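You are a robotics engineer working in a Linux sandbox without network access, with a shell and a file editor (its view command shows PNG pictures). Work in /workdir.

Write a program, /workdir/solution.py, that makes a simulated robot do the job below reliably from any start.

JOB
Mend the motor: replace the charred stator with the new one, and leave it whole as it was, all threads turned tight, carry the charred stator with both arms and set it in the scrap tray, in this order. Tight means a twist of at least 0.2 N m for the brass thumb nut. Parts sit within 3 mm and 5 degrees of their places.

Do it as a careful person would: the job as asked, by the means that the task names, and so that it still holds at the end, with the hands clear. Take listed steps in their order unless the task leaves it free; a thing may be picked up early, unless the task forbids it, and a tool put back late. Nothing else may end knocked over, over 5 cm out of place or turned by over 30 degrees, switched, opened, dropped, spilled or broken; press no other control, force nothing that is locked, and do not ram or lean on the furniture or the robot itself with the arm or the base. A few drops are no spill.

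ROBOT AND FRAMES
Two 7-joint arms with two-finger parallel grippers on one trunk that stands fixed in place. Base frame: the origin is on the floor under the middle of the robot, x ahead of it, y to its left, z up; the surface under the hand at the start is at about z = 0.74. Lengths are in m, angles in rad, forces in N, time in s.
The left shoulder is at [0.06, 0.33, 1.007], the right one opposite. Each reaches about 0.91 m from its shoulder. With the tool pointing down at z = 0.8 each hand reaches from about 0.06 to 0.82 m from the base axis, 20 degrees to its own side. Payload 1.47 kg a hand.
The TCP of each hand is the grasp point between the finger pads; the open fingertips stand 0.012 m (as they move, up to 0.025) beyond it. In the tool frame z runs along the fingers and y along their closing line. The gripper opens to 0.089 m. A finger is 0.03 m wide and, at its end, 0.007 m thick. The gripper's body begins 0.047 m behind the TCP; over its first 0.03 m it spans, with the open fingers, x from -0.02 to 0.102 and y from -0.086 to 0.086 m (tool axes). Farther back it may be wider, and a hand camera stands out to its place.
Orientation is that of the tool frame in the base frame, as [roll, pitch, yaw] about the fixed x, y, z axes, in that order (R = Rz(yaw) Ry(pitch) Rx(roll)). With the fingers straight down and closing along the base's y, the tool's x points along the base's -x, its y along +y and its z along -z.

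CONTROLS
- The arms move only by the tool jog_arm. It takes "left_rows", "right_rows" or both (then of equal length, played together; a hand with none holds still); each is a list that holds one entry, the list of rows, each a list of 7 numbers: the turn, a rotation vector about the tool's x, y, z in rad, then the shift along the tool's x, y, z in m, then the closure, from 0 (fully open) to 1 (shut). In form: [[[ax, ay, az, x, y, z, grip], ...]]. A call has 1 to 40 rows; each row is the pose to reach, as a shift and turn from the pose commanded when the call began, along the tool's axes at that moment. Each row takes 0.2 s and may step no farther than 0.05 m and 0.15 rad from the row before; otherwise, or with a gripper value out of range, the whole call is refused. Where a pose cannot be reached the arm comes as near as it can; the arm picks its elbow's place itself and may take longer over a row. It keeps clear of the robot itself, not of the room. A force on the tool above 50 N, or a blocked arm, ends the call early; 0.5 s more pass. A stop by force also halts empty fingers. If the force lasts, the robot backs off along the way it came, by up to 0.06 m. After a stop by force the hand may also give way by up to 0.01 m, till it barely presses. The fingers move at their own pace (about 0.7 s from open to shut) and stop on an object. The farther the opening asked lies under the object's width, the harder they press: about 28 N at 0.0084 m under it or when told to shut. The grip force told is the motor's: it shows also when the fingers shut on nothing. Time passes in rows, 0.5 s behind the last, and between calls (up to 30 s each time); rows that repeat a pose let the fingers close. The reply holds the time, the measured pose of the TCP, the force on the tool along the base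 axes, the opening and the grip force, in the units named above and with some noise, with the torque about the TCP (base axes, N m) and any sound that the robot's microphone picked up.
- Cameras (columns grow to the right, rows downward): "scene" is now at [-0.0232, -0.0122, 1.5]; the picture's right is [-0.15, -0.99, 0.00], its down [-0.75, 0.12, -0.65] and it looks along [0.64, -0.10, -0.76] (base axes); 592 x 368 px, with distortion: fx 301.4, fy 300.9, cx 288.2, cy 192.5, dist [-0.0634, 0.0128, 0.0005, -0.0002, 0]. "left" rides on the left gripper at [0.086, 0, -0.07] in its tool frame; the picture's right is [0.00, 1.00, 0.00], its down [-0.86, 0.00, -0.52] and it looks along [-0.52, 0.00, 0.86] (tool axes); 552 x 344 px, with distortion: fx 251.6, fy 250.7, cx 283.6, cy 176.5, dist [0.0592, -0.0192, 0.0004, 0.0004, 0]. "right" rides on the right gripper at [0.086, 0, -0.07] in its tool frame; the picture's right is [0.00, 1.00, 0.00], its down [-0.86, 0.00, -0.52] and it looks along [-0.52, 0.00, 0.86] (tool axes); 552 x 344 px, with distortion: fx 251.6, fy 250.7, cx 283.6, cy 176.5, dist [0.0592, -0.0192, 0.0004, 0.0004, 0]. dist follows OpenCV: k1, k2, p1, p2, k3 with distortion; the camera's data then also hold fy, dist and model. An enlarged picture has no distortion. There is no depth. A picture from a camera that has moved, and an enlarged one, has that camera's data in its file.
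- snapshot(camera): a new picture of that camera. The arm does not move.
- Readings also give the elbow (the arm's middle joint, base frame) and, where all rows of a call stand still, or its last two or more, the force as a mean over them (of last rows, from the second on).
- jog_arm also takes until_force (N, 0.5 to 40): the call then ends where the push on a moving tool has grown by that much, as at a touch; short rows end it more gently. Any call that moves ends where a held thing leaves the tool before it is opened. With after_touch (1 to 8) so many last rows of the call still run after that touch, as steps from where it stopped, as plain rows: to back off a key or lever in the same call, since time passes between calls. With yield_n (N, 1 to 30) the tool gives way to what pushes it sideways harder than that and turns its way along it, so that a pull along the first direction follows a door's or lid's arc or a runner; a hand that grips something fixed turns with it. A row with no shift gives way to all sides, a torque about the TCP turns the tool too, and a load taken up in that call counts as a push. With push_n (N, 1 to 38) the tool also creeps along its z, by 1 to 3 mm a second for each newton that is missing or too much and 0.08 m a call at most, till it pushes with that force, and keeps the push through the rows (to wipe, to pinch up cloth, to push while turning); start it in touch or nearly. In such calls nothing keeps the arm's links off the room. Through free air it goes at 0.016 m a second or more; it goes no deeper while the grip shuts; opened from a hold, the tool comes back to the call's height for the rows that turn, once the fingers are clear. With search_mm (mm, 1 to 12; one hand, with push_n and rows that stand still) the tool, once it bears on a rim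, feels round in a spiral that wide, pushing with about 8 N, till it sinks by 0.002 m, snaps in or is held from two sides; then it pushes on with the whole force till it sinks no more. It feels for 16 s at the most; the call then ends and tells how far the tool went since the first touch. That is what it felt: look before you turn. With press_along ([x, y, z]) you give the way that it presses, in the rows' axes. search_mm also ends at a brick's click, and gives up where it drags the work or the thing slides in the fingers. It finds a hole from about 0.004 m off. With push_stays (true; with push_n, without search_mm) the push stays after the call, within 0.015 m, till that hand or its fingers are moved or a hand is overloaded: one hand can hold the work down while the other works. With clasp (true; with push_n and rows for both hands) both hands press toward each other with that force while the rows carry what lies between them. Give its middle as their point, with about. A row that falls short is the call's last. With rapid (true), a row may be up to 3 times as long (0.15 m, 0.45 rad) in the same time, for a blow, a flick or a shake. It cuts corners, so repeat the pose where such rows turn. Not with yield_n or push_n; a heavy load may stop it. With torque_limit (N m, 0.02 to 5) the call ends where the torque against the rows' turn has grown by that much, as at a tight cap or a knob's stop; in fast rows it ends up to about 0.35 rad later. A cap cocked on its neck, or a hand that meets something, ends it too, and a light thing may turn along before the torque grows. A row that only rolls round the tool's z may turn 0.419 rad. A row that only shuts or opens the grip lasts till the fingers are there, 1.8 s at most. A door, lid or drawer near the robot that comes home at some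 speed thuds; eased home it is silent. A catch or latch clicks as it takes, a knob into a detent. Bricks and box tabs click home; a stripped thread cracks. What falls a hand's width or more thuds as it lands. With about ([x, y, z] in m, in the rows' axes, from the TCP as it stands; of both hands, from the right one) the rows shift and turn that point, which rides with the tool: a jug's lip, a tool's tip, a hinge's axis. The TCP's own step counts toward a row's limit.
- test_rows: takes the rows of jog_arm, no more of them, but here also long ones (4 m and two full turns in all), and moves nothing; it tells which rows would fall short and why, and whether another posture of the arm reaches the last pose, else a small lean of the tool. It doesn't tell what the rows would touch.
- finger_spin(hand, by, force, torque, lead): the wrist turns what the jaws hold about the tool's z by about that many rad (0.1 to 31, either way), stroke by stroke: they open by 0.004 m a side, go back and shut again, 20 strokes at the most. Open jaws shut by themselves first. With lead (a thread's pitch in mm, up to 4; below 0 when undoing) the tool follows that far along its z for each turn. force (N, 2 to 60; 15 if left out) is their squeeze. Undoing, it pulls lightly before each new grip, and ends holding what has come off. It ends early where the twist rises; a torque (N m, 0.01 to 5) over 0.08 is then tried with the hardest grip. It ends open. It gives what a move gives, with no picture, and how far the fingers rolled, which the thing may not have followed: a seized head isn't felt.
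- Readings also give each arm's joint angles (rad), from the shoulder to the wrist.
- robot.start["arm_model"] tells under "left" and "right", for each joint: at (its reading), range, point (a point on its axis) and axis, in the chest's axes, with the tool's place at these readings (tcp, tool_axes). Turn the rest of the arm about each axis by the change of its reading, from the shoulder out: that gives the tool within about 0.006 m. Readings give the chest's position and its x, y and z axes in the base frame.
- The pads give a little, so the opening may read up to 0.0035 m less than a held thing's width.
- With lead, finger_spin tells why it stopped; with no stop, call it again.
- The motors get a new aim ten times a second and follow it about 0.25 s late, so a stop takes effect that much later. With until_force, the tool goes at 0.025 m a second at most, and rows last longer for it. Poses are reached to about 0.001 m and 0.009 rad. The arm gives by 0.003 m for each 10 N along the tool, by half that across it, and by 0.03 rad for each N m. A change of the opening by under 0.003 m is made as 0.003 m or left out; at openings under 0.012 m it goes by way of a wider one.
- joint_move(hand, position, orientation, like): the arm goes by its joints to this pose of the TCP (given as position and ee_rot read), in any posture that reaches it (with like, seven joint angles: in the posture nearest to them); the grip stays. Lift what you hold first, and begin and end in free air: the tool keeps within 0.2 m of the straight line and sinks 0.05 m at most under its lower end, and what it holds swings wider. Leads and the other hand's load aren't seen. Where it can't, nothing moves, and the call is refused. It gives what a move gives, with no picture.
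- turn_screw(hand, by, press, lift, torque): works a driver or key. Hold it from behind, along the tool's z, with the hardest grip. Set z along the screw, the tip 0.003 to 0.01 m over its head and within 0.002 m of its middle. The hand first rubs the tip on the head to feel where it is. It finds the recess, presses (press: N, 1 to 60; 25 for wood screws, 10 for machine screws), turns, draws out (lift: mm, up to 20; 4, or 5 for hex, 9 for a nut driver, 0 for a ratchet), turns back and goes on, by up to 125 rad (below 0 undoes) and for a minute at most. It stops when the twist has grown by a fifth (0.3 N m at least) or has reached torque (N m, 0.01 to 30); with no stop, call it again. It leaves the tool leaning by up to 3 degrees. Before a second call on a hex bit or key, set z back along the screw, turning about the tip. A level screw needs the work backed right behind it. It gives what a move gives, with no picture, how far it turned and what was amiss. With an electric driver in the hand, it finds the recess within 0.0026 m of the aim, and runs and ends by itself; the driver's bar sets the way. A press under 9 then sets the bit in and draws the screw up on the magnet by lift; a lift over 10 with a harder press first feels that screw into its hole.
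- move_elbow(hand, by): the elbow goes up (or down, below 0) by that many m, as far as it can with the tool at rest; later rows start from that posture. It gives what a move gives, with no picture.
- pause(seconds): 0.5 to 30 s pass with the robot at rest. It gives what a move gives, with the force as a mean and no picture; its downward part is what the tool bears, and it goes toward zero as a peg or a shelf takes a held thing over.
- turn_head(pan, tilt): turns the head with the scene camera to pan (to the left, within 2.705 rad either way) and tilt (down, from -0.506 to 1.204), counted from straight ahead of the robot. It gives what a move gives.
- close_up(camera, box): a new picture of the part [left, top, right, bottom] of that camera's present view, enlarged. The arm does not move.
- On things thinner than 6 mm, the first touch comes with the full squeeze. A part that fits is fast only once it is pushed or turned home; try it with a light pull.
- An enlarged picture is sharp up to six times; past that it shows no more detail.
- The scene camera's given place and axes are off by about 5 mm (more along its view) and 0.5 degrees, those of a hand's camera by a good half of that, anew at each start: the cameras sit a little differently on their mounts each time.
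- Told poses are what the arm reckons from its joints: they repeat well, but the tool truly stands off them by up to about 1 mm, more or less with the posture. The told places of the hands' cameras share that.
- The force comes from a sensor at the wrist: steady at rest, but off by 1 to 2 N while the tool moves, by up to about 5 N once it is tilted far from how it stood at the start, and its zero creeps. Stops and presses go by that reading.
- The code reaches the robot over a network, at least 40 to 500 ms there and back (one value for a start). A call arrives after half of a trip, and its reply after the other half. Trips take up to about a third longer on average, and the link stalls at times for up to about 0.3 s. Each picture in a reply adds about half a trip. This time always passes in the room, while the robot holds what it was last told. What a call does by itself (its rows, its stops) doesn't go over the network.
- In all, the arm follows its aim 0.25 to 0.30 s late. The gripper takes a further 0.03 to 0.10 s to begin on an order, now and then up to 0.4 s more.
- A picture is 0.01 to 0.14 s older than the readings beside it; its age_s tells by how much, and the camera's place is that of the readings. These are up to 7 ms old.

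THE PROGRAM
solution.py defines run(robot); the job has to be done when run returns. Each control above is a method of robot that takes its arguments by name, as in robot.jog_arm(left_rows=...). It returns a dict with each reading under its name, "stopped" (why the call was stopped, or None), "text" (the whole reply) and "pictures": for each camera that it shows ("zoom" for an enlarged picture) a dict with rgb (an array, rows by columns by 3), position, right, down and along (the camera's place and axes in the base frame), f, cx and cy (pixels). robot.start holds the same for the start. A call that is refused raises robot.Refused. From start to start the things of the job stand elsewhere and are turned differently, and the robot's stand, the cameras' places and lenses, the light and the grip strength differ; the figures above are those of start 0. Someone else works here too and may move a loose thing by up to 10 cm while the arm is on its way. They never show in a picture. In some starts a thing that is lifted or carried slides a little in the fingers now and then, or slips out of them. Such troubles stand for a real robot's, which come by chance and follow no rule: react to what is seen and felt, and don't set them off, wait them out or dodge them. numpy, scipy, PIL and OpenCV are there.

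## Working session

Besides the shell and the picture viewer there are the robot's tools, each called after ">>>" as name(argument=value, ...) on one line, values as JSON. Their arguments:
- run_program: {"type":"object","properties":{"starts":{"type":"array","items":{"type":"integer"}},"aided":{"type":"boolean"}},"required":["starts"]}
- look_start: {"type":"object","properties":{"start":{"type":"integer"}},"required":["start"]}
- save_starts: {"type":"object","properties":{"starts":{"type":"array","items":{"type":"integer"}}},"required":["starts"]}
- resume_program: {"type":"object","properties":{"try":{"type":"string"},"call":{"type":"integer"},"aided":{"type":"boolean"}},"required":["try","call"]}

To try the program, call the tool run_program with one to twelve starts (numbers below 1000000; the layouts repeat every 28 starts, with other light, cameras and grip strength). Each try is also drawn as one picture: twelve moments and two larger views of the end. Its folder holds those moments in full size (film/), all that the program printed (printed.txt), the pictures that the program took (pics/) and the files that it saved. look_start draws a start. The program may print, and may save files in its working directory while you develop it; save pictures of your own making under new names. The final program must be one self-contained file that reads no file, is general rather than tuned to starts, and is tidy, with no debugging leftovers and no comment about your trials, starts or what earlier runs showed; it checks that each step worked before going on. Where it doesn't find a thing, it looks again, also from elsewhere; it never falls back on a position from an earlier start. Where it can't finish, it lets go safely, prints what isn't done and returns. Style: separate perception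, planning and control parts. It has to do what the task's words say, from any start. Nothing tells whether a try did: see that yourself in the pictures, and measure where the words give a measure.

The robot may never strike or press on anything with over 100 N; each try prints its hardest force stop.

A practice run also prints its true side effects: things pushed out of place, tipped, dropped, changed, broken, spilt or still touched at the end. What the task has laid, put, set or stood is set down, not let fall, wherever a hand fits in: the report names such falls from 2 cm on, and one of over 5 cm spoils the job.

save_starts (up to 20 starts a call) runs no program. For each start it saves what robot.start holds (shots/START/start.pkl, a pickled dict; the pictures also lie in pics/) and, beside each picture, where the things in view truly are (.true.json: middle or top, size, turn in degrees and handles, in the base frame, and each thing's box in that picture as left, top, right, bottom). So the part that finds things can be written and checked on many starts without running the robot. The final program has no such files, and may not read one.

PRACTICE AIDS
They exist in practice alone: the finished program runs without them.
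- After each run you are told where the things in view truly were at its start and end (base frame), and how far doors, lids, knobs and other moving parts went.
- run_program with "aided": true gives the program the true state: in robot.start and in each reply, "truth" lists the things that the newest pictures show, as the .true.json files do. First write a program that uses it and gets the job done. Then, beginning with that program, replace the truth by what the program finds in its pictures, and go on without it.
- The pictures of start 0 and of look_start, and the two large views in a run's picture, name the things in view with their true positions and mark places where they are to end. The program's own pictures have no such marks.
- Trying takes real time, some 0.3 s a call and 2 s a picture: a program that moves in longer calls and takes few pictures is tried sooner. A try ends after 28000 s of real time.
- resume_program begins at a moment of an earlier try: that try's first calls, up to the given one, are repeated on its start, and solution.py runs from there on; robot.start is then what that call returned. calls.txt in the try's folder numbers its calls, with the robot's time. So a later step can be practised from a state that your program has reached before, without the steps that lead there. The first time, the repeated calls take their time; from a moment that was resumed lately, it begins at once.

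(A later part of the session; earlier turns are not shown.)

View /workdir/pics/a.png

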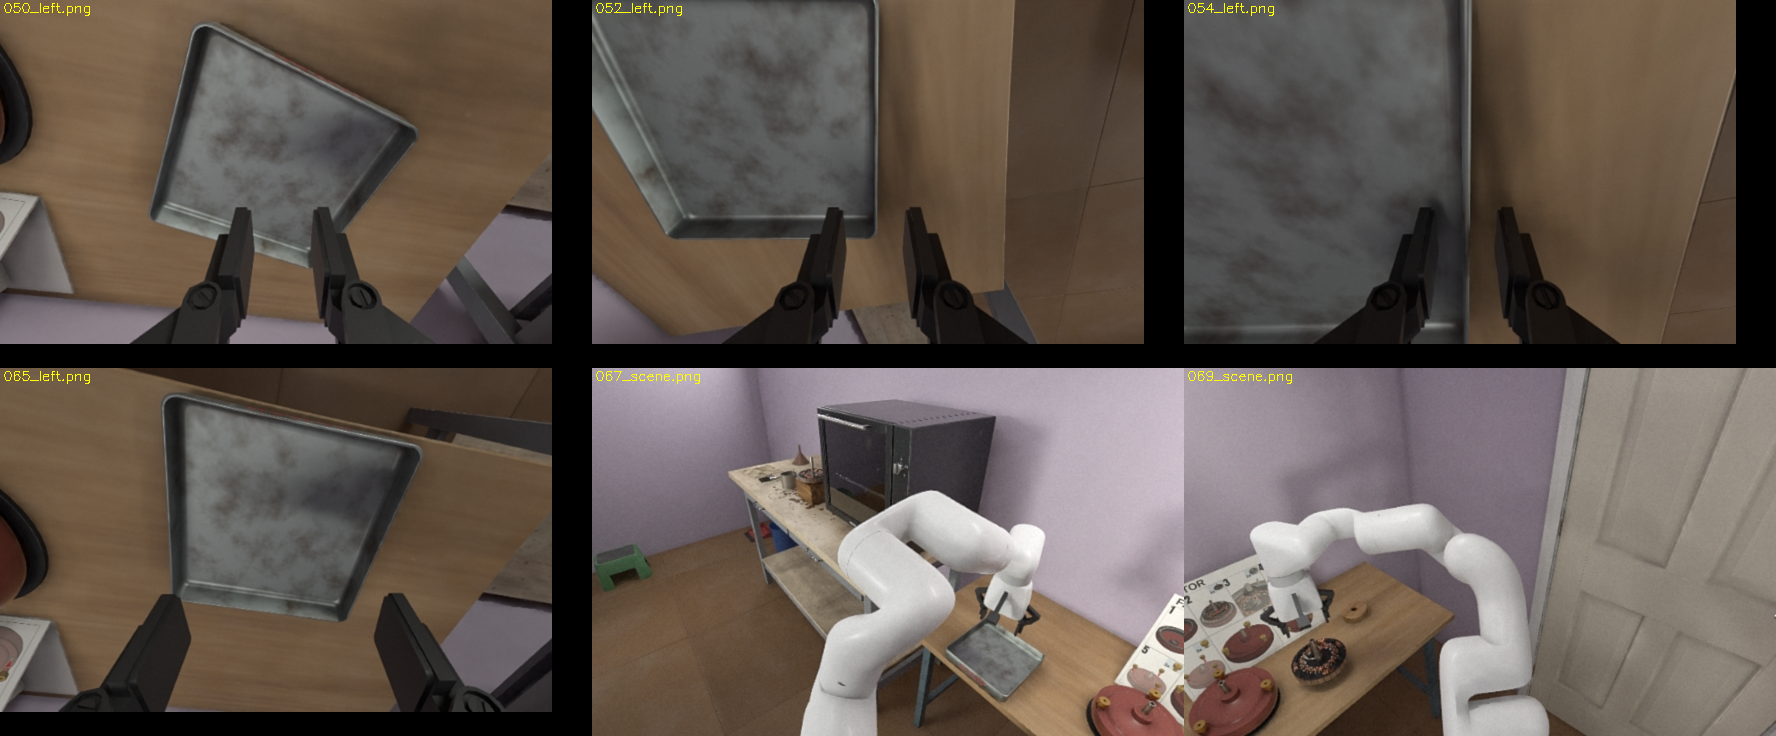

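```bash
cd /workdir && cat dev/base.py && ls runs shots | head -80
```

```text
import numpy as np, cv2
from scipy.spatial.transform import Rotation as Rot
DOWN = np.diag([-1.0, 1.0, -1.0])
def down(yaw=0.0, pitch=0.0):
    return Rot.from_euler('z', yaw).as_matrix() @ Rot.from_euler('y', pitch).as_matrix() @ DOWN
def W(w): return float(np.clip(1-w/0.089,0,1))
def tr(r,key=''):
    for t in r['truth']:
        if key in t['name']: print('    T',t['name'],t.get('centre'),t.get('size'),t.get('yaw'),t.get('tilt'),t.get('foot_top_z'))
def short(r,h='right'):
    o='left_' if h=='right' else 'right_'
    print(' | '.join(l for l in r['text'].split('\n') if not l.startswith((o,'chest','head',h+'_elbow'))))
class Rig:
    def __init__(s, robot):
        s.r = robot; s.last = robot.start
        if 'left_position' not in s.last: s.last=robot.pause(seconds=0.5)
        s.g = {}
        for h in ('left', 'right'):
            s.g[h] = 1.0 if s.last[h+'_grip_force']>3 else W(s.last[h+'_gripper_width'])
    def p(s,h): return np.array(s.last[h+'_position'], float)
    def R(s,h): return Rot.from_euler('xyz', s.last[h+'_ee_rot']).as_matrix()
    def rows(s, h, p, R, g, n):
        dv = Rot.from_matrix(s.R(h).T @ R).as_rotvec(); dp = s.R(h).T @ (p - s.p(h))
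        return [list(map(float, np.r_[dv*k/n, dp*k/n, g])) for k in range(1, n+1)]
    def jog(s,kw={},**rows):
        s.last=s.r.jog_arm(**{h+'_rows':[[list(map(float,x)) for x in r]] for h,r in rows.items()},**kw)
        for h,r in rows.items(): s.g[h]=r[-1][6]
        s.show(list(rows)); return s.last
    def move(s, step=0.04, hold=1, kw={}, **T):
        n = 1; Q={}
        for h, t in T.items():
            p = np.array(t[0], float) if t[0] is not None else s.p(h)
            R = t[1] if len(t) > 1 and t[1] is not None else s.R(h)
            g = t[2] if len(t) > 2 else s.g[h]
            Q[h]=(p,R,g)
            n = max(n, int(np.ceil(np.linalg.norm(p-s.p(h))/step)), int(np.ceil(Rot.from_matrix(s.R(h).T@R).magnitude()/0.13)))
        a = {}
        for h,(p,R,g) in Q.items():
            r=s.rows(h,p,R,g,n); a[h] = r+[r[-1]]*hold
        return s.jog(kw,**a)
    def grip(s,h,g,n=1): return s.jog(**{h:[[0,0,0,0,0,0,g]]*n})
    def dz(s,h,d,f=None,step=0.01):
        return s.move(step=step,hold=0 if f else 1,kw=dict(until_force=f) if f else {},**{h:(s.p(h)+[0,0,d],)})
    def roll(s,h,a,dz=0,g=None,step=0.41,**kw):
        n=int(np.ceil(abs(a)/step)); g=s.g[h] if g is None else g
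        return s.jog(kw,**{h:[[0,0,a*k/n,0,0,dz*k/n,g] for k in range(1,n+1)]})
    def pause(s,t=0.5):
        s.last=s.r.pause(seconds=t); print('  mean',s.last.get('left_mean force'),s.last.get('right_mean force'),s.last['left_moment'],s.last['right_moment']); return s.last
    def show(s,hs):
        for h in hs:
            print(h[0], 't',s.last['t'],'at', s.last[h+'_position'], s.last[h+'_ee_rot'],'F',s.last[h+'_force'],'M',s.last[h+'_moment'],'w',s.last[h+'_gripper_width'],s.last[h+'_grip_force'],'J7',s.last[h+'_joint angles'][6], (s.last['stopped'] or '')[:110], s.last.get('sound',''))
def look(g,h,box=None):
    r=g.r.snapshot(camera=h)
    if box: g.r.close_up(camera=h,box=box)
    return r
runs:
003_start0
004_start7
005_start0
006_start0
007_start0
008_start0
009_start12
010_start12
011_start0
011_start1
011_start2
011_start3
011_start4
011_start5
011_start6
011_start7
011_start8
011_start9
012_start10
012_start13
012_start14
012_start15
012_start17
012_start18
012_start20
012_start23
012_start24
012_start27
013_start7

shots:
0
1
10
11
12
13
14
15
16
17
18
19
2
20
21
22
23
24
25
26
27
3
4
5
6
7
8
9
```

```bash
cd /workdir && cat dev/top.py && cat dev/e9.py && cat mont.py && cat shots/0/pics/*scene*.true.json | head -120
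```

```text
import pickle,glob,cv2,numpy as np
def project(p,X):
    d=X-p['position']; z=d@p['along']; x=d@p['right']/z; y=d@p['down']/z
    if 'dist' in p:
        k1,k2,p1,p2,k3=p['dist']; r2=x*x+y*y; k=1+r2*(k1+r2*(k2+r2*k3))
        x,y=x*k+2*p1*x*y+p2*(r2+2*x*x), y*k+p1*(r2+2*y*y)+2*p2*x*y
    return p['f']*x+p['cx'], p.get('fy',p['f'])*y+p['cy']
out=[]
for f in sorted(glob.glob('runs/01[12]_start*/view.pkl'),key=lambda f:int(f.split('start')[1].split('/')[0])):
    r,z=pickle.load(open(f,'rb')); p=r['pictures']['scene']
    m=[t for t in r['truth'] if t['name']=='maroon top cover'][0]['centre']
    xs=m[0]+0.45-np.arange(175)*0.004; ys=m[1]+0.85-np.arange(420)*0.004
    X=np.stack(np.broadcast_arrays(xs[:,None],ys[None,:],0.74),-1)
    u,v=project(p,X); im=cv2.remap(p['rgb'],u.astype('f4'),v.astype('f4'),cv2.INTER_LINEAR)[:,:,::-1].copy()
    im[::25,::5]=255; im[::5,12::25]=255
    cv2.putText(im,f.split('/')[1][4:]+str(m[:2]),(3,12),0,0.45,(0,255,255),1)
    out.append(im)
cv2.imwrite('pics/a.png',np.vstack([np.hstack(out[k:k+4]) for k in range(0,20,4)]))
import pickle
def run(robot):
    g=Rig(robot); h='right'; m=np.array([0.705,-0.03]); V=[]
    def keep(h):
        r=robot.snapshot(camera=h); V.append((h,dict(g.last),r)); return r
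    g.move(left=([0.45,0.36,1.02],down(0.8),0),right=([0.55,-0.1,1.0],down(0),0))
    g.move(right=([0.68,-0.04,0.93],down(0.2,-0.25),W(0.07)))
    keep(h)
    R=down(0.2,-0.25); p=np.r_[m,0.819]-R[:,2]*0.0235
    g.move(right=(p+[0,0,0.08],R)); g.move(right=(p,R)); g.grip(h,1)
    g.dz(h,0.003,step=0.001); g.pause()
    for k in range(3):
        g.move(right=(g.p(h)+[-0.033,-0.008,0],),step=0.004,hold=0)
    g.pause()
    tr(keep(h),'maroon')
    g.grip(h,W(0.07)); g.dz(h,0.09,step=0.03)
    T={t['name']:t for t in keep(h)['truth']}; m=np.array(T['maroon top cover']['centre'][:2]); print(m)
    g.move(right=([*m,0.92],down(0.2),0)); keep(h)
    for k in range(4):
        g.roll(h,1.3); g.last=robot.pause(seconds=0.5); keep(h)
    g.move(right=([*m,0.99],None,0)); keep(h)
    g.roll(h,-2.6);g.last=robot.pause(seconds=0.5);keep(h);g.roll(h,-2.6);g.last=robot.pause(seconds=0.5);keep(h)
    g.move(right=([0.63,-0.247,0.95],down(-0.3),0)); keep(h)
    h='left'
    g.move(left=([0.68,0.317,0.93],down(0.2),W(0.03))); keep(h)
    a=np.radians(-13); c=np.array([0.734,0.317]); w=c-0.1085*np.array([np.cos(a),np.sin(a)])
    g.move(left=([*w,0.90],down(a+np.pi/2),W(0.03))); keep(h)
    g.move(left=([*w,0.78],down(a+np.pi/2),W(0.03))); keep(h)
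    g.grip(h,1,2); g.pause()
    g.move(left=([0.51,0.33,0.78],down(np.pi/2)),step=0.005,hold=0); g.pause()
    g.grip(h,W(0.03)); g.dz(h,0.12,step=0.03)
    g.move(left=([0.58,0.33,0.93],down(0.2),0))
    tr(keep(h),'scrap')
    robot.turn_head(pan=0.9,tilt=0.6); robot.snapshot(camera='scene')
    robot.turn_head(pan=-0.9,tilt=0.6); robot.snapshot(camera='scene')
    pickle.dump(V,open('views.pkl','wb'))
import sys,cv2,numpy as np
# mont.py out cols files...
out,cols,fs=sys.argv[1],int(sys.argv[2]),sys.argv[3:]
ims=[cv2.imread(f) for f in fs]
H=max(i.shape[0] for i in ims);W=max(i.shape[1] for i in ims)
T=[]
for f,i in zip(fs,ims):
    t=np.zeros((H,W,3),np.uint8);t[:i.shape[0],:i.shape[1]]=i
    cv2.putText(t,f.split('/')[-1],(3,12),0,0.45,(0,255,255),1);T.append(t)
while len(T)%cols:T.append(np.zeros((H,W,3),np.uint8))
cv2.imwrite(out,np.vstack([np.hstack(T[r:r+cols]) for r in range(0,len(T),cols)]))
{"time_s": 0.0, "things": [{"name": "new stator", "centre": [0.578, -0.356, 0.814], "size": [0.152, 0.152, 0.12], "yaw": -82.0, "tilt": 0, "foot_top_z": [0.754, 0.874], "handles": [[0.578, -0.356, 0.849]], "box": [344, 160, 393, 201]}, {"name": "maroon top cover", "centre": [0.605, -0.08, 0.811], "size": [0.196, 0.196, 0.036], "yaw": -90.0, "tilt": 0, "foot_top_z": [0.793, 0.829], "handles": [[0.605, -0.08, 0.819]], "box": [250, 160, 312, 208]}, {"name": "brass thumb nut", "centre": [0.693, -0.08, 0.811], "size": [0.025, 0.024, 0.028], "yaw": -90.0, "tilt": 0, "foot_top_z": [0.797, 0.825], "box": [273, 154, 281, 164]}, {"name": "brass thumb nut", "centre": [0.561, -0.004, 0.811], "size": [0.025, 0.024, 0.028], "yaw": -90.0, "tilt": 0, "foot_top_z": [0.797, 0.825], "box": [252, 186, 261, 197]}, {"name": "brass thumb nut", "centre": [0.561, -0.156, 0.811], "size": [0.025, 0.024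, 0.028], "yaw": -90.0, "tilt": 0, "foot_top_z": [0.797, 0.825], "box": [303, 181, 312, 192]}, {"name": "charred stator", "centre": [0.605, -0.08, 0.805], "size": [0.152, 0.152, 0.12], "yaw": -90.0, "tilt": 0, "foot_top_z": [0.745, 0.865], "handles": [[0.605, -0.08, 0.84]], "box": [277, 165, 283, 177]}, {"name": "scrap", "top": [0.59, 0.205, 0.744], "size": [0.214, 0.214], "yaw": -94.0}, {"name": "scrap tray", "centre": [0.59, 0.205, 0.757], "size": [0.22, 0.22, 0.035], "yaw": -94.0, "tilt": 0, "foot_top_z": [0.74, 0.775], "box": [146, 173, 229, 238]}, {"name": "maroon motor housing", "centre": [0.605, -0.08, 0.775], "size": [0.196, 0.196, 0.071], "yaw": -90.0, "tilt": 0, "foot_top_z": [0.74, 0.811], "box": [250, 190, 312, 213]}, {"name": "round stator block", "centre": [0.578, -0.356, 0.755], "size": [0.09, 0.086, 0.03], "yaw": -82.0, "tilt": 0, "foot_top_z": [0.74, 0.77]}]}
```

View /workdir/start0/pics/000_scene.png

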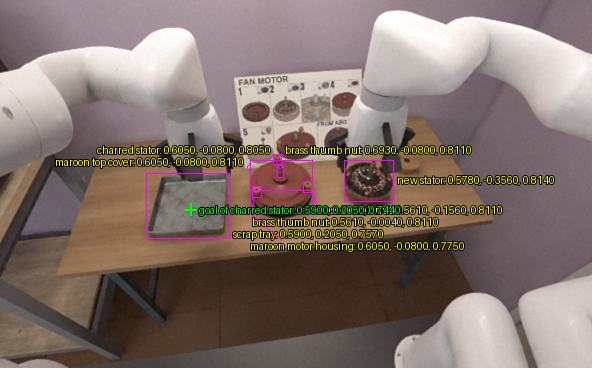

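```bash
cd /workdir && ls runs/003_start0 runs/003_start0/pics runs/007_start0/pics runs/008_start0/pics runs/013_start7/pics && python3 - <<'E'
import pickle,numpy as np
for s in range(28):
    d=pickle.load(open(f'shots/{s}/start.pkl','rb'))
    import json,glob
    T={}
    for f in glob.glob(f'shots/{s}/pics/*.true.json'):
        for t in json.load(open(f))['things']:
            T.setdefault(t['name'],t)
    def g(n):
        t=T.get(n)
        return None if t is None else (t['centre'][:2],t['yaw'])
    print(s,g('maroon top cover'),g('new stator'),g('scrap tray'), np.round(d['left_position'],2),np.round(d['right_position'],2))
E
```

```text
runs/003_start0:
calls.txt
film
film.png
pics
printed.txt
solution.py

runs/003_start0/pics:
000_left.json
000_left.png
000_right.json
000_right.png
000_scene.json
000_scene.png
002_scene.json
002_scene.png
003_zoom.json
003_zoom.png
004_zoom.json
004_zoom.png
005_zoom.json
005_zoom.png
006_zoom.json
006_zoom.png
007_zoom.json
007_zoom.png
008_zoom.json
008_zoom.png
009_zoom.json
009_zoom.png
012_right.json
012_right.png
013_zoom.json
013_zoom.png
015_right.json
015_right.png
016_zoom.json
016_zoom.png
019_right.json
019_right.png
020_zoom.json
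020_zoom.png

runs/007_start0/pics:
179_right.json
179_right.png
184_left.json
184_left.png
187_left.json
187_left.png
195_left.json
195_left.png
197_scene.json
197_scene.png
198_zoom.json
198_zoom.png
199_zoom.json
199_zoom.png
201_right.json
201_right.png
202_zoom.json
202_zoom.png
204_right.json
204_right.png
205_zoom.json
205_zoom.png
207_right.json
207_right.png
208_zoom.json
208_zoom.png

runs/008_start0/pics:
211_right.json
211_right.png
216_right.json
216_right.png
217_zoom.json
217_zoom.png
224_right.json
224_right.png
235_right.json
235_right.png
237_zoom.json
237_zoom.png
244_right.json
244_right.png
247_right.json
247_right.png
248_zoom.json
248_zoom.png
256_right.json
256_right.png
261_right.json
261_right.png
264_right.json
264_right.png

runs/013_start7/pics:
000_left.json
000_left.png
000_right.json
000_right.png
000_scene.json
000_scene.png
003_right.json
003_right.png
016_right.json
016_right.png
020_right.json
020_right.png
022_right.json
022_right.png
025_right.json
025_right.png
029_right.json
029_right.png
032_right.json
032_right.png
036_right.json
036_right.png
038_right.json
038_right.png
041_right.json
041_right.png
045_right.json
045_right.png
047_right.json
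047_right.png
050_left.json
050_left.png
052_left.json
052_left.png
054_left.json
054_left.png
065_left.json
065_left.png
067_scene.json
067_scene.png
069_scene.json
069_scene.png
0 ([0.605, -0.08], -90.0) ([0.578, -0.356], -82.0) ([0.59, 0.205], -94.0) [0.45 0.1  1.04] [ 0.4  -0.23  1.06]
1 ([0.655, -0.03], -90.0) ([0.542, -0.268], -114.0) None [0.36 0.14 1.11] [ 0.41 -0.21  1.04]
2 ([0.655, -0.13], -90.0) ([0.577, -0.348], -60.0) None [0.38 0.08 1.08] [ 0.4  -0.23  1.07]
3 ([0.705, -0.13], -90.0) ([0.718, -0.428], -92.0) ([0.769, 0.155], -105.0) [0.45 0.09 1.05] [ 0.38 -0.27  1.11]
4 ([0.655, -0.08], -90.0) ([0.643, -0.343], -117.0) ([0.706, 0.334], -80.0) [0.43 0.17 1.06] [ 0.41 -0.22  1.07]
5 ([0.655, -0.08], -90.0) ([0.556, -0.326], -100.0) ([0.739, 0.292], -104.0) [0.46 0.17 1.07] [ 0.35 -0.18  1.1 ]
6 ([0.605, -0.13], -90.0) ([0.514, -0.34], -72.0) ([0.64, 0.237], -71.0) [0.51 0.09 1.02] [ 0.4  -0.24  1.05]
7 ([0.705, -0.03], -90.0) ([0.648, -0.247], -73.0) None [0.36 0.16 1.11] [ 0.43 -0.18  1.02]
8 ([0.655, -0.03], -90.0) ([0.604, -0.247], -104.0) ([0.68, 0.403], -91.0) [0.43 0.18 1.01] [ 0.43 -0.18  1.08]
9 ([0.705, -0.13], -90.0) ([0.68, -0.38], -75.0) None [0.37 0.12 1.08] [ 0.39 -0.25  1.08]
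10 ([0.705, -0.18], -90.0) ([0.707, -0.435], -106.0) None [0.44 0.14 1.04] [ 0.41 -0.22  1.08]
11 ([0.655, -0.13], -90.0) ([0.61, -0.411], -61.0) ([0.628, 0.22], -101.0) [0.46 0.08 1.  ] [ 0.43 -0.27  1.11]
12 ([0.605, 0.02], -90.0) ([0.548, -0.226], -65.0) ([0.611, 0.408], -117.0) [0.42 0.19 1.05] [ 0.44 -0.15  1.07]
13 ([0.655, -0.13], -90.0) ([0.618, -0.384], -85.0) None [0.37 0.12 1.07] [ 0.46 -0.31  1.03]
14 ([0.655, -0.03], -90.0) ([0.653, -0.239], -89.0) None [0.41 0.21 1.1 ] [ 0.44 -0.16  1.06]
15 ([0.705, -0.18], -90.0) ([0.628, -0.469], -114.0) ([0.71, 0.232], -58.0) [0.45 0.09 1.02] [ 0.39 -0.25  1.05]
16 ([0.705, -0.08], -90.0) ([0.7, -0.293], -77.0) ([0.672, 0.234], -101.0) [0.42 0.19 1.05] [ 0.39 -0.25  1.1 ]
17 ([0.705, -0.13], -90.0) ([0.735, -0.35], -95.0) None [0.44 0.16 1.02] [ 0.39 -0.24  1.07]
18 ([0.705, -0.08], -90.0) ([0.648, -0.339], -69.0) ([0.74, 0.314], -68.0) [0.42 0.19 1.03] [ 0.45 -0.27  1.  ]
19 ([0.655, -0.08], -90.0) ([0.548, -0.316], -107.0) ([0.623, 0.235], -73.0) [0.44 0.13 1.03] [ 0.52 -0.33  1.01]
20 ([0.655, 0.02], -90.0) ([0.565, -0.254], -117.0) ([0.731, 0.377], -94.0) [0.47 0.26 1.02] [ 0.42 -0.19  1.06]
21 ([0.705, -0.08], -90.0) ([0.675, -0.286], -81.0) ([0.718, 0.22], -105.0) [0.43 0.16 1.04] [ 0.41 -0.21  1.09]
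22 ([0.655, -0.03], -90.0) ([0.606, -0.263], -75.0) ([0.641, 0.324], -116.0) [0.44 0.16 1.06] [ 0.44 -0.16  1.02]
23 ([0.705, -0.08], -90.0) ([0.604, -0.349], -79.0) None [0.45 0.11 1.03] [ 0.4  -0.23  1.04]
24 ([0.705, -0.18], -90.0) ([0.734, -0.413], -88.0) ([0.73, 0.123], -91.0) [0.45 0.1  1.01] [ 0.38 -0.27  1.1 ]
25 ([0.605, -0.03], -90.0) ([0.606, -0.298], -113.0) ([0.636, 0.292], -74.0) [0.42 0.18 1.08] [ 0.43 -0.16  1.06]
26 ([0.655, -0.03], -90.0) ([0.643, -0.315], -119.0) ([0.65, 0.243], -102.0) [0.43 0.18 1.08] [ 0.43 -0.17  1.02]
27 ([0.655, -0.13], -90.0) ([0.677, -0.425], -83.0) ([0.708, 0.221], -89.0) [0.51 0.09 1.04] [ 0.45 -0.31  1.02]
```

```bash
cd /workdir && mkdir -p pics && python3 mont.py pics/a.png 3 runs/013_start7/pics/0{03,16,20,22,25,29,32,36,38,47,50,65}_{right,left}.png 2>/dev/null; ls runs/013_start7/pics/*.png | head -0; python3 mont.py pics/a.png 3 $(ls runs/013_start7/pics/0{03,16,20,22,25,29,32,36,38,47,50,65}_*.png); python3 mont.py pics/b.png 3 $(ls runs/008_start0/pics/2{11,16,17,24,35,37,44,47,48,56,61,64}_*.png)
```

```text
(no output)
```

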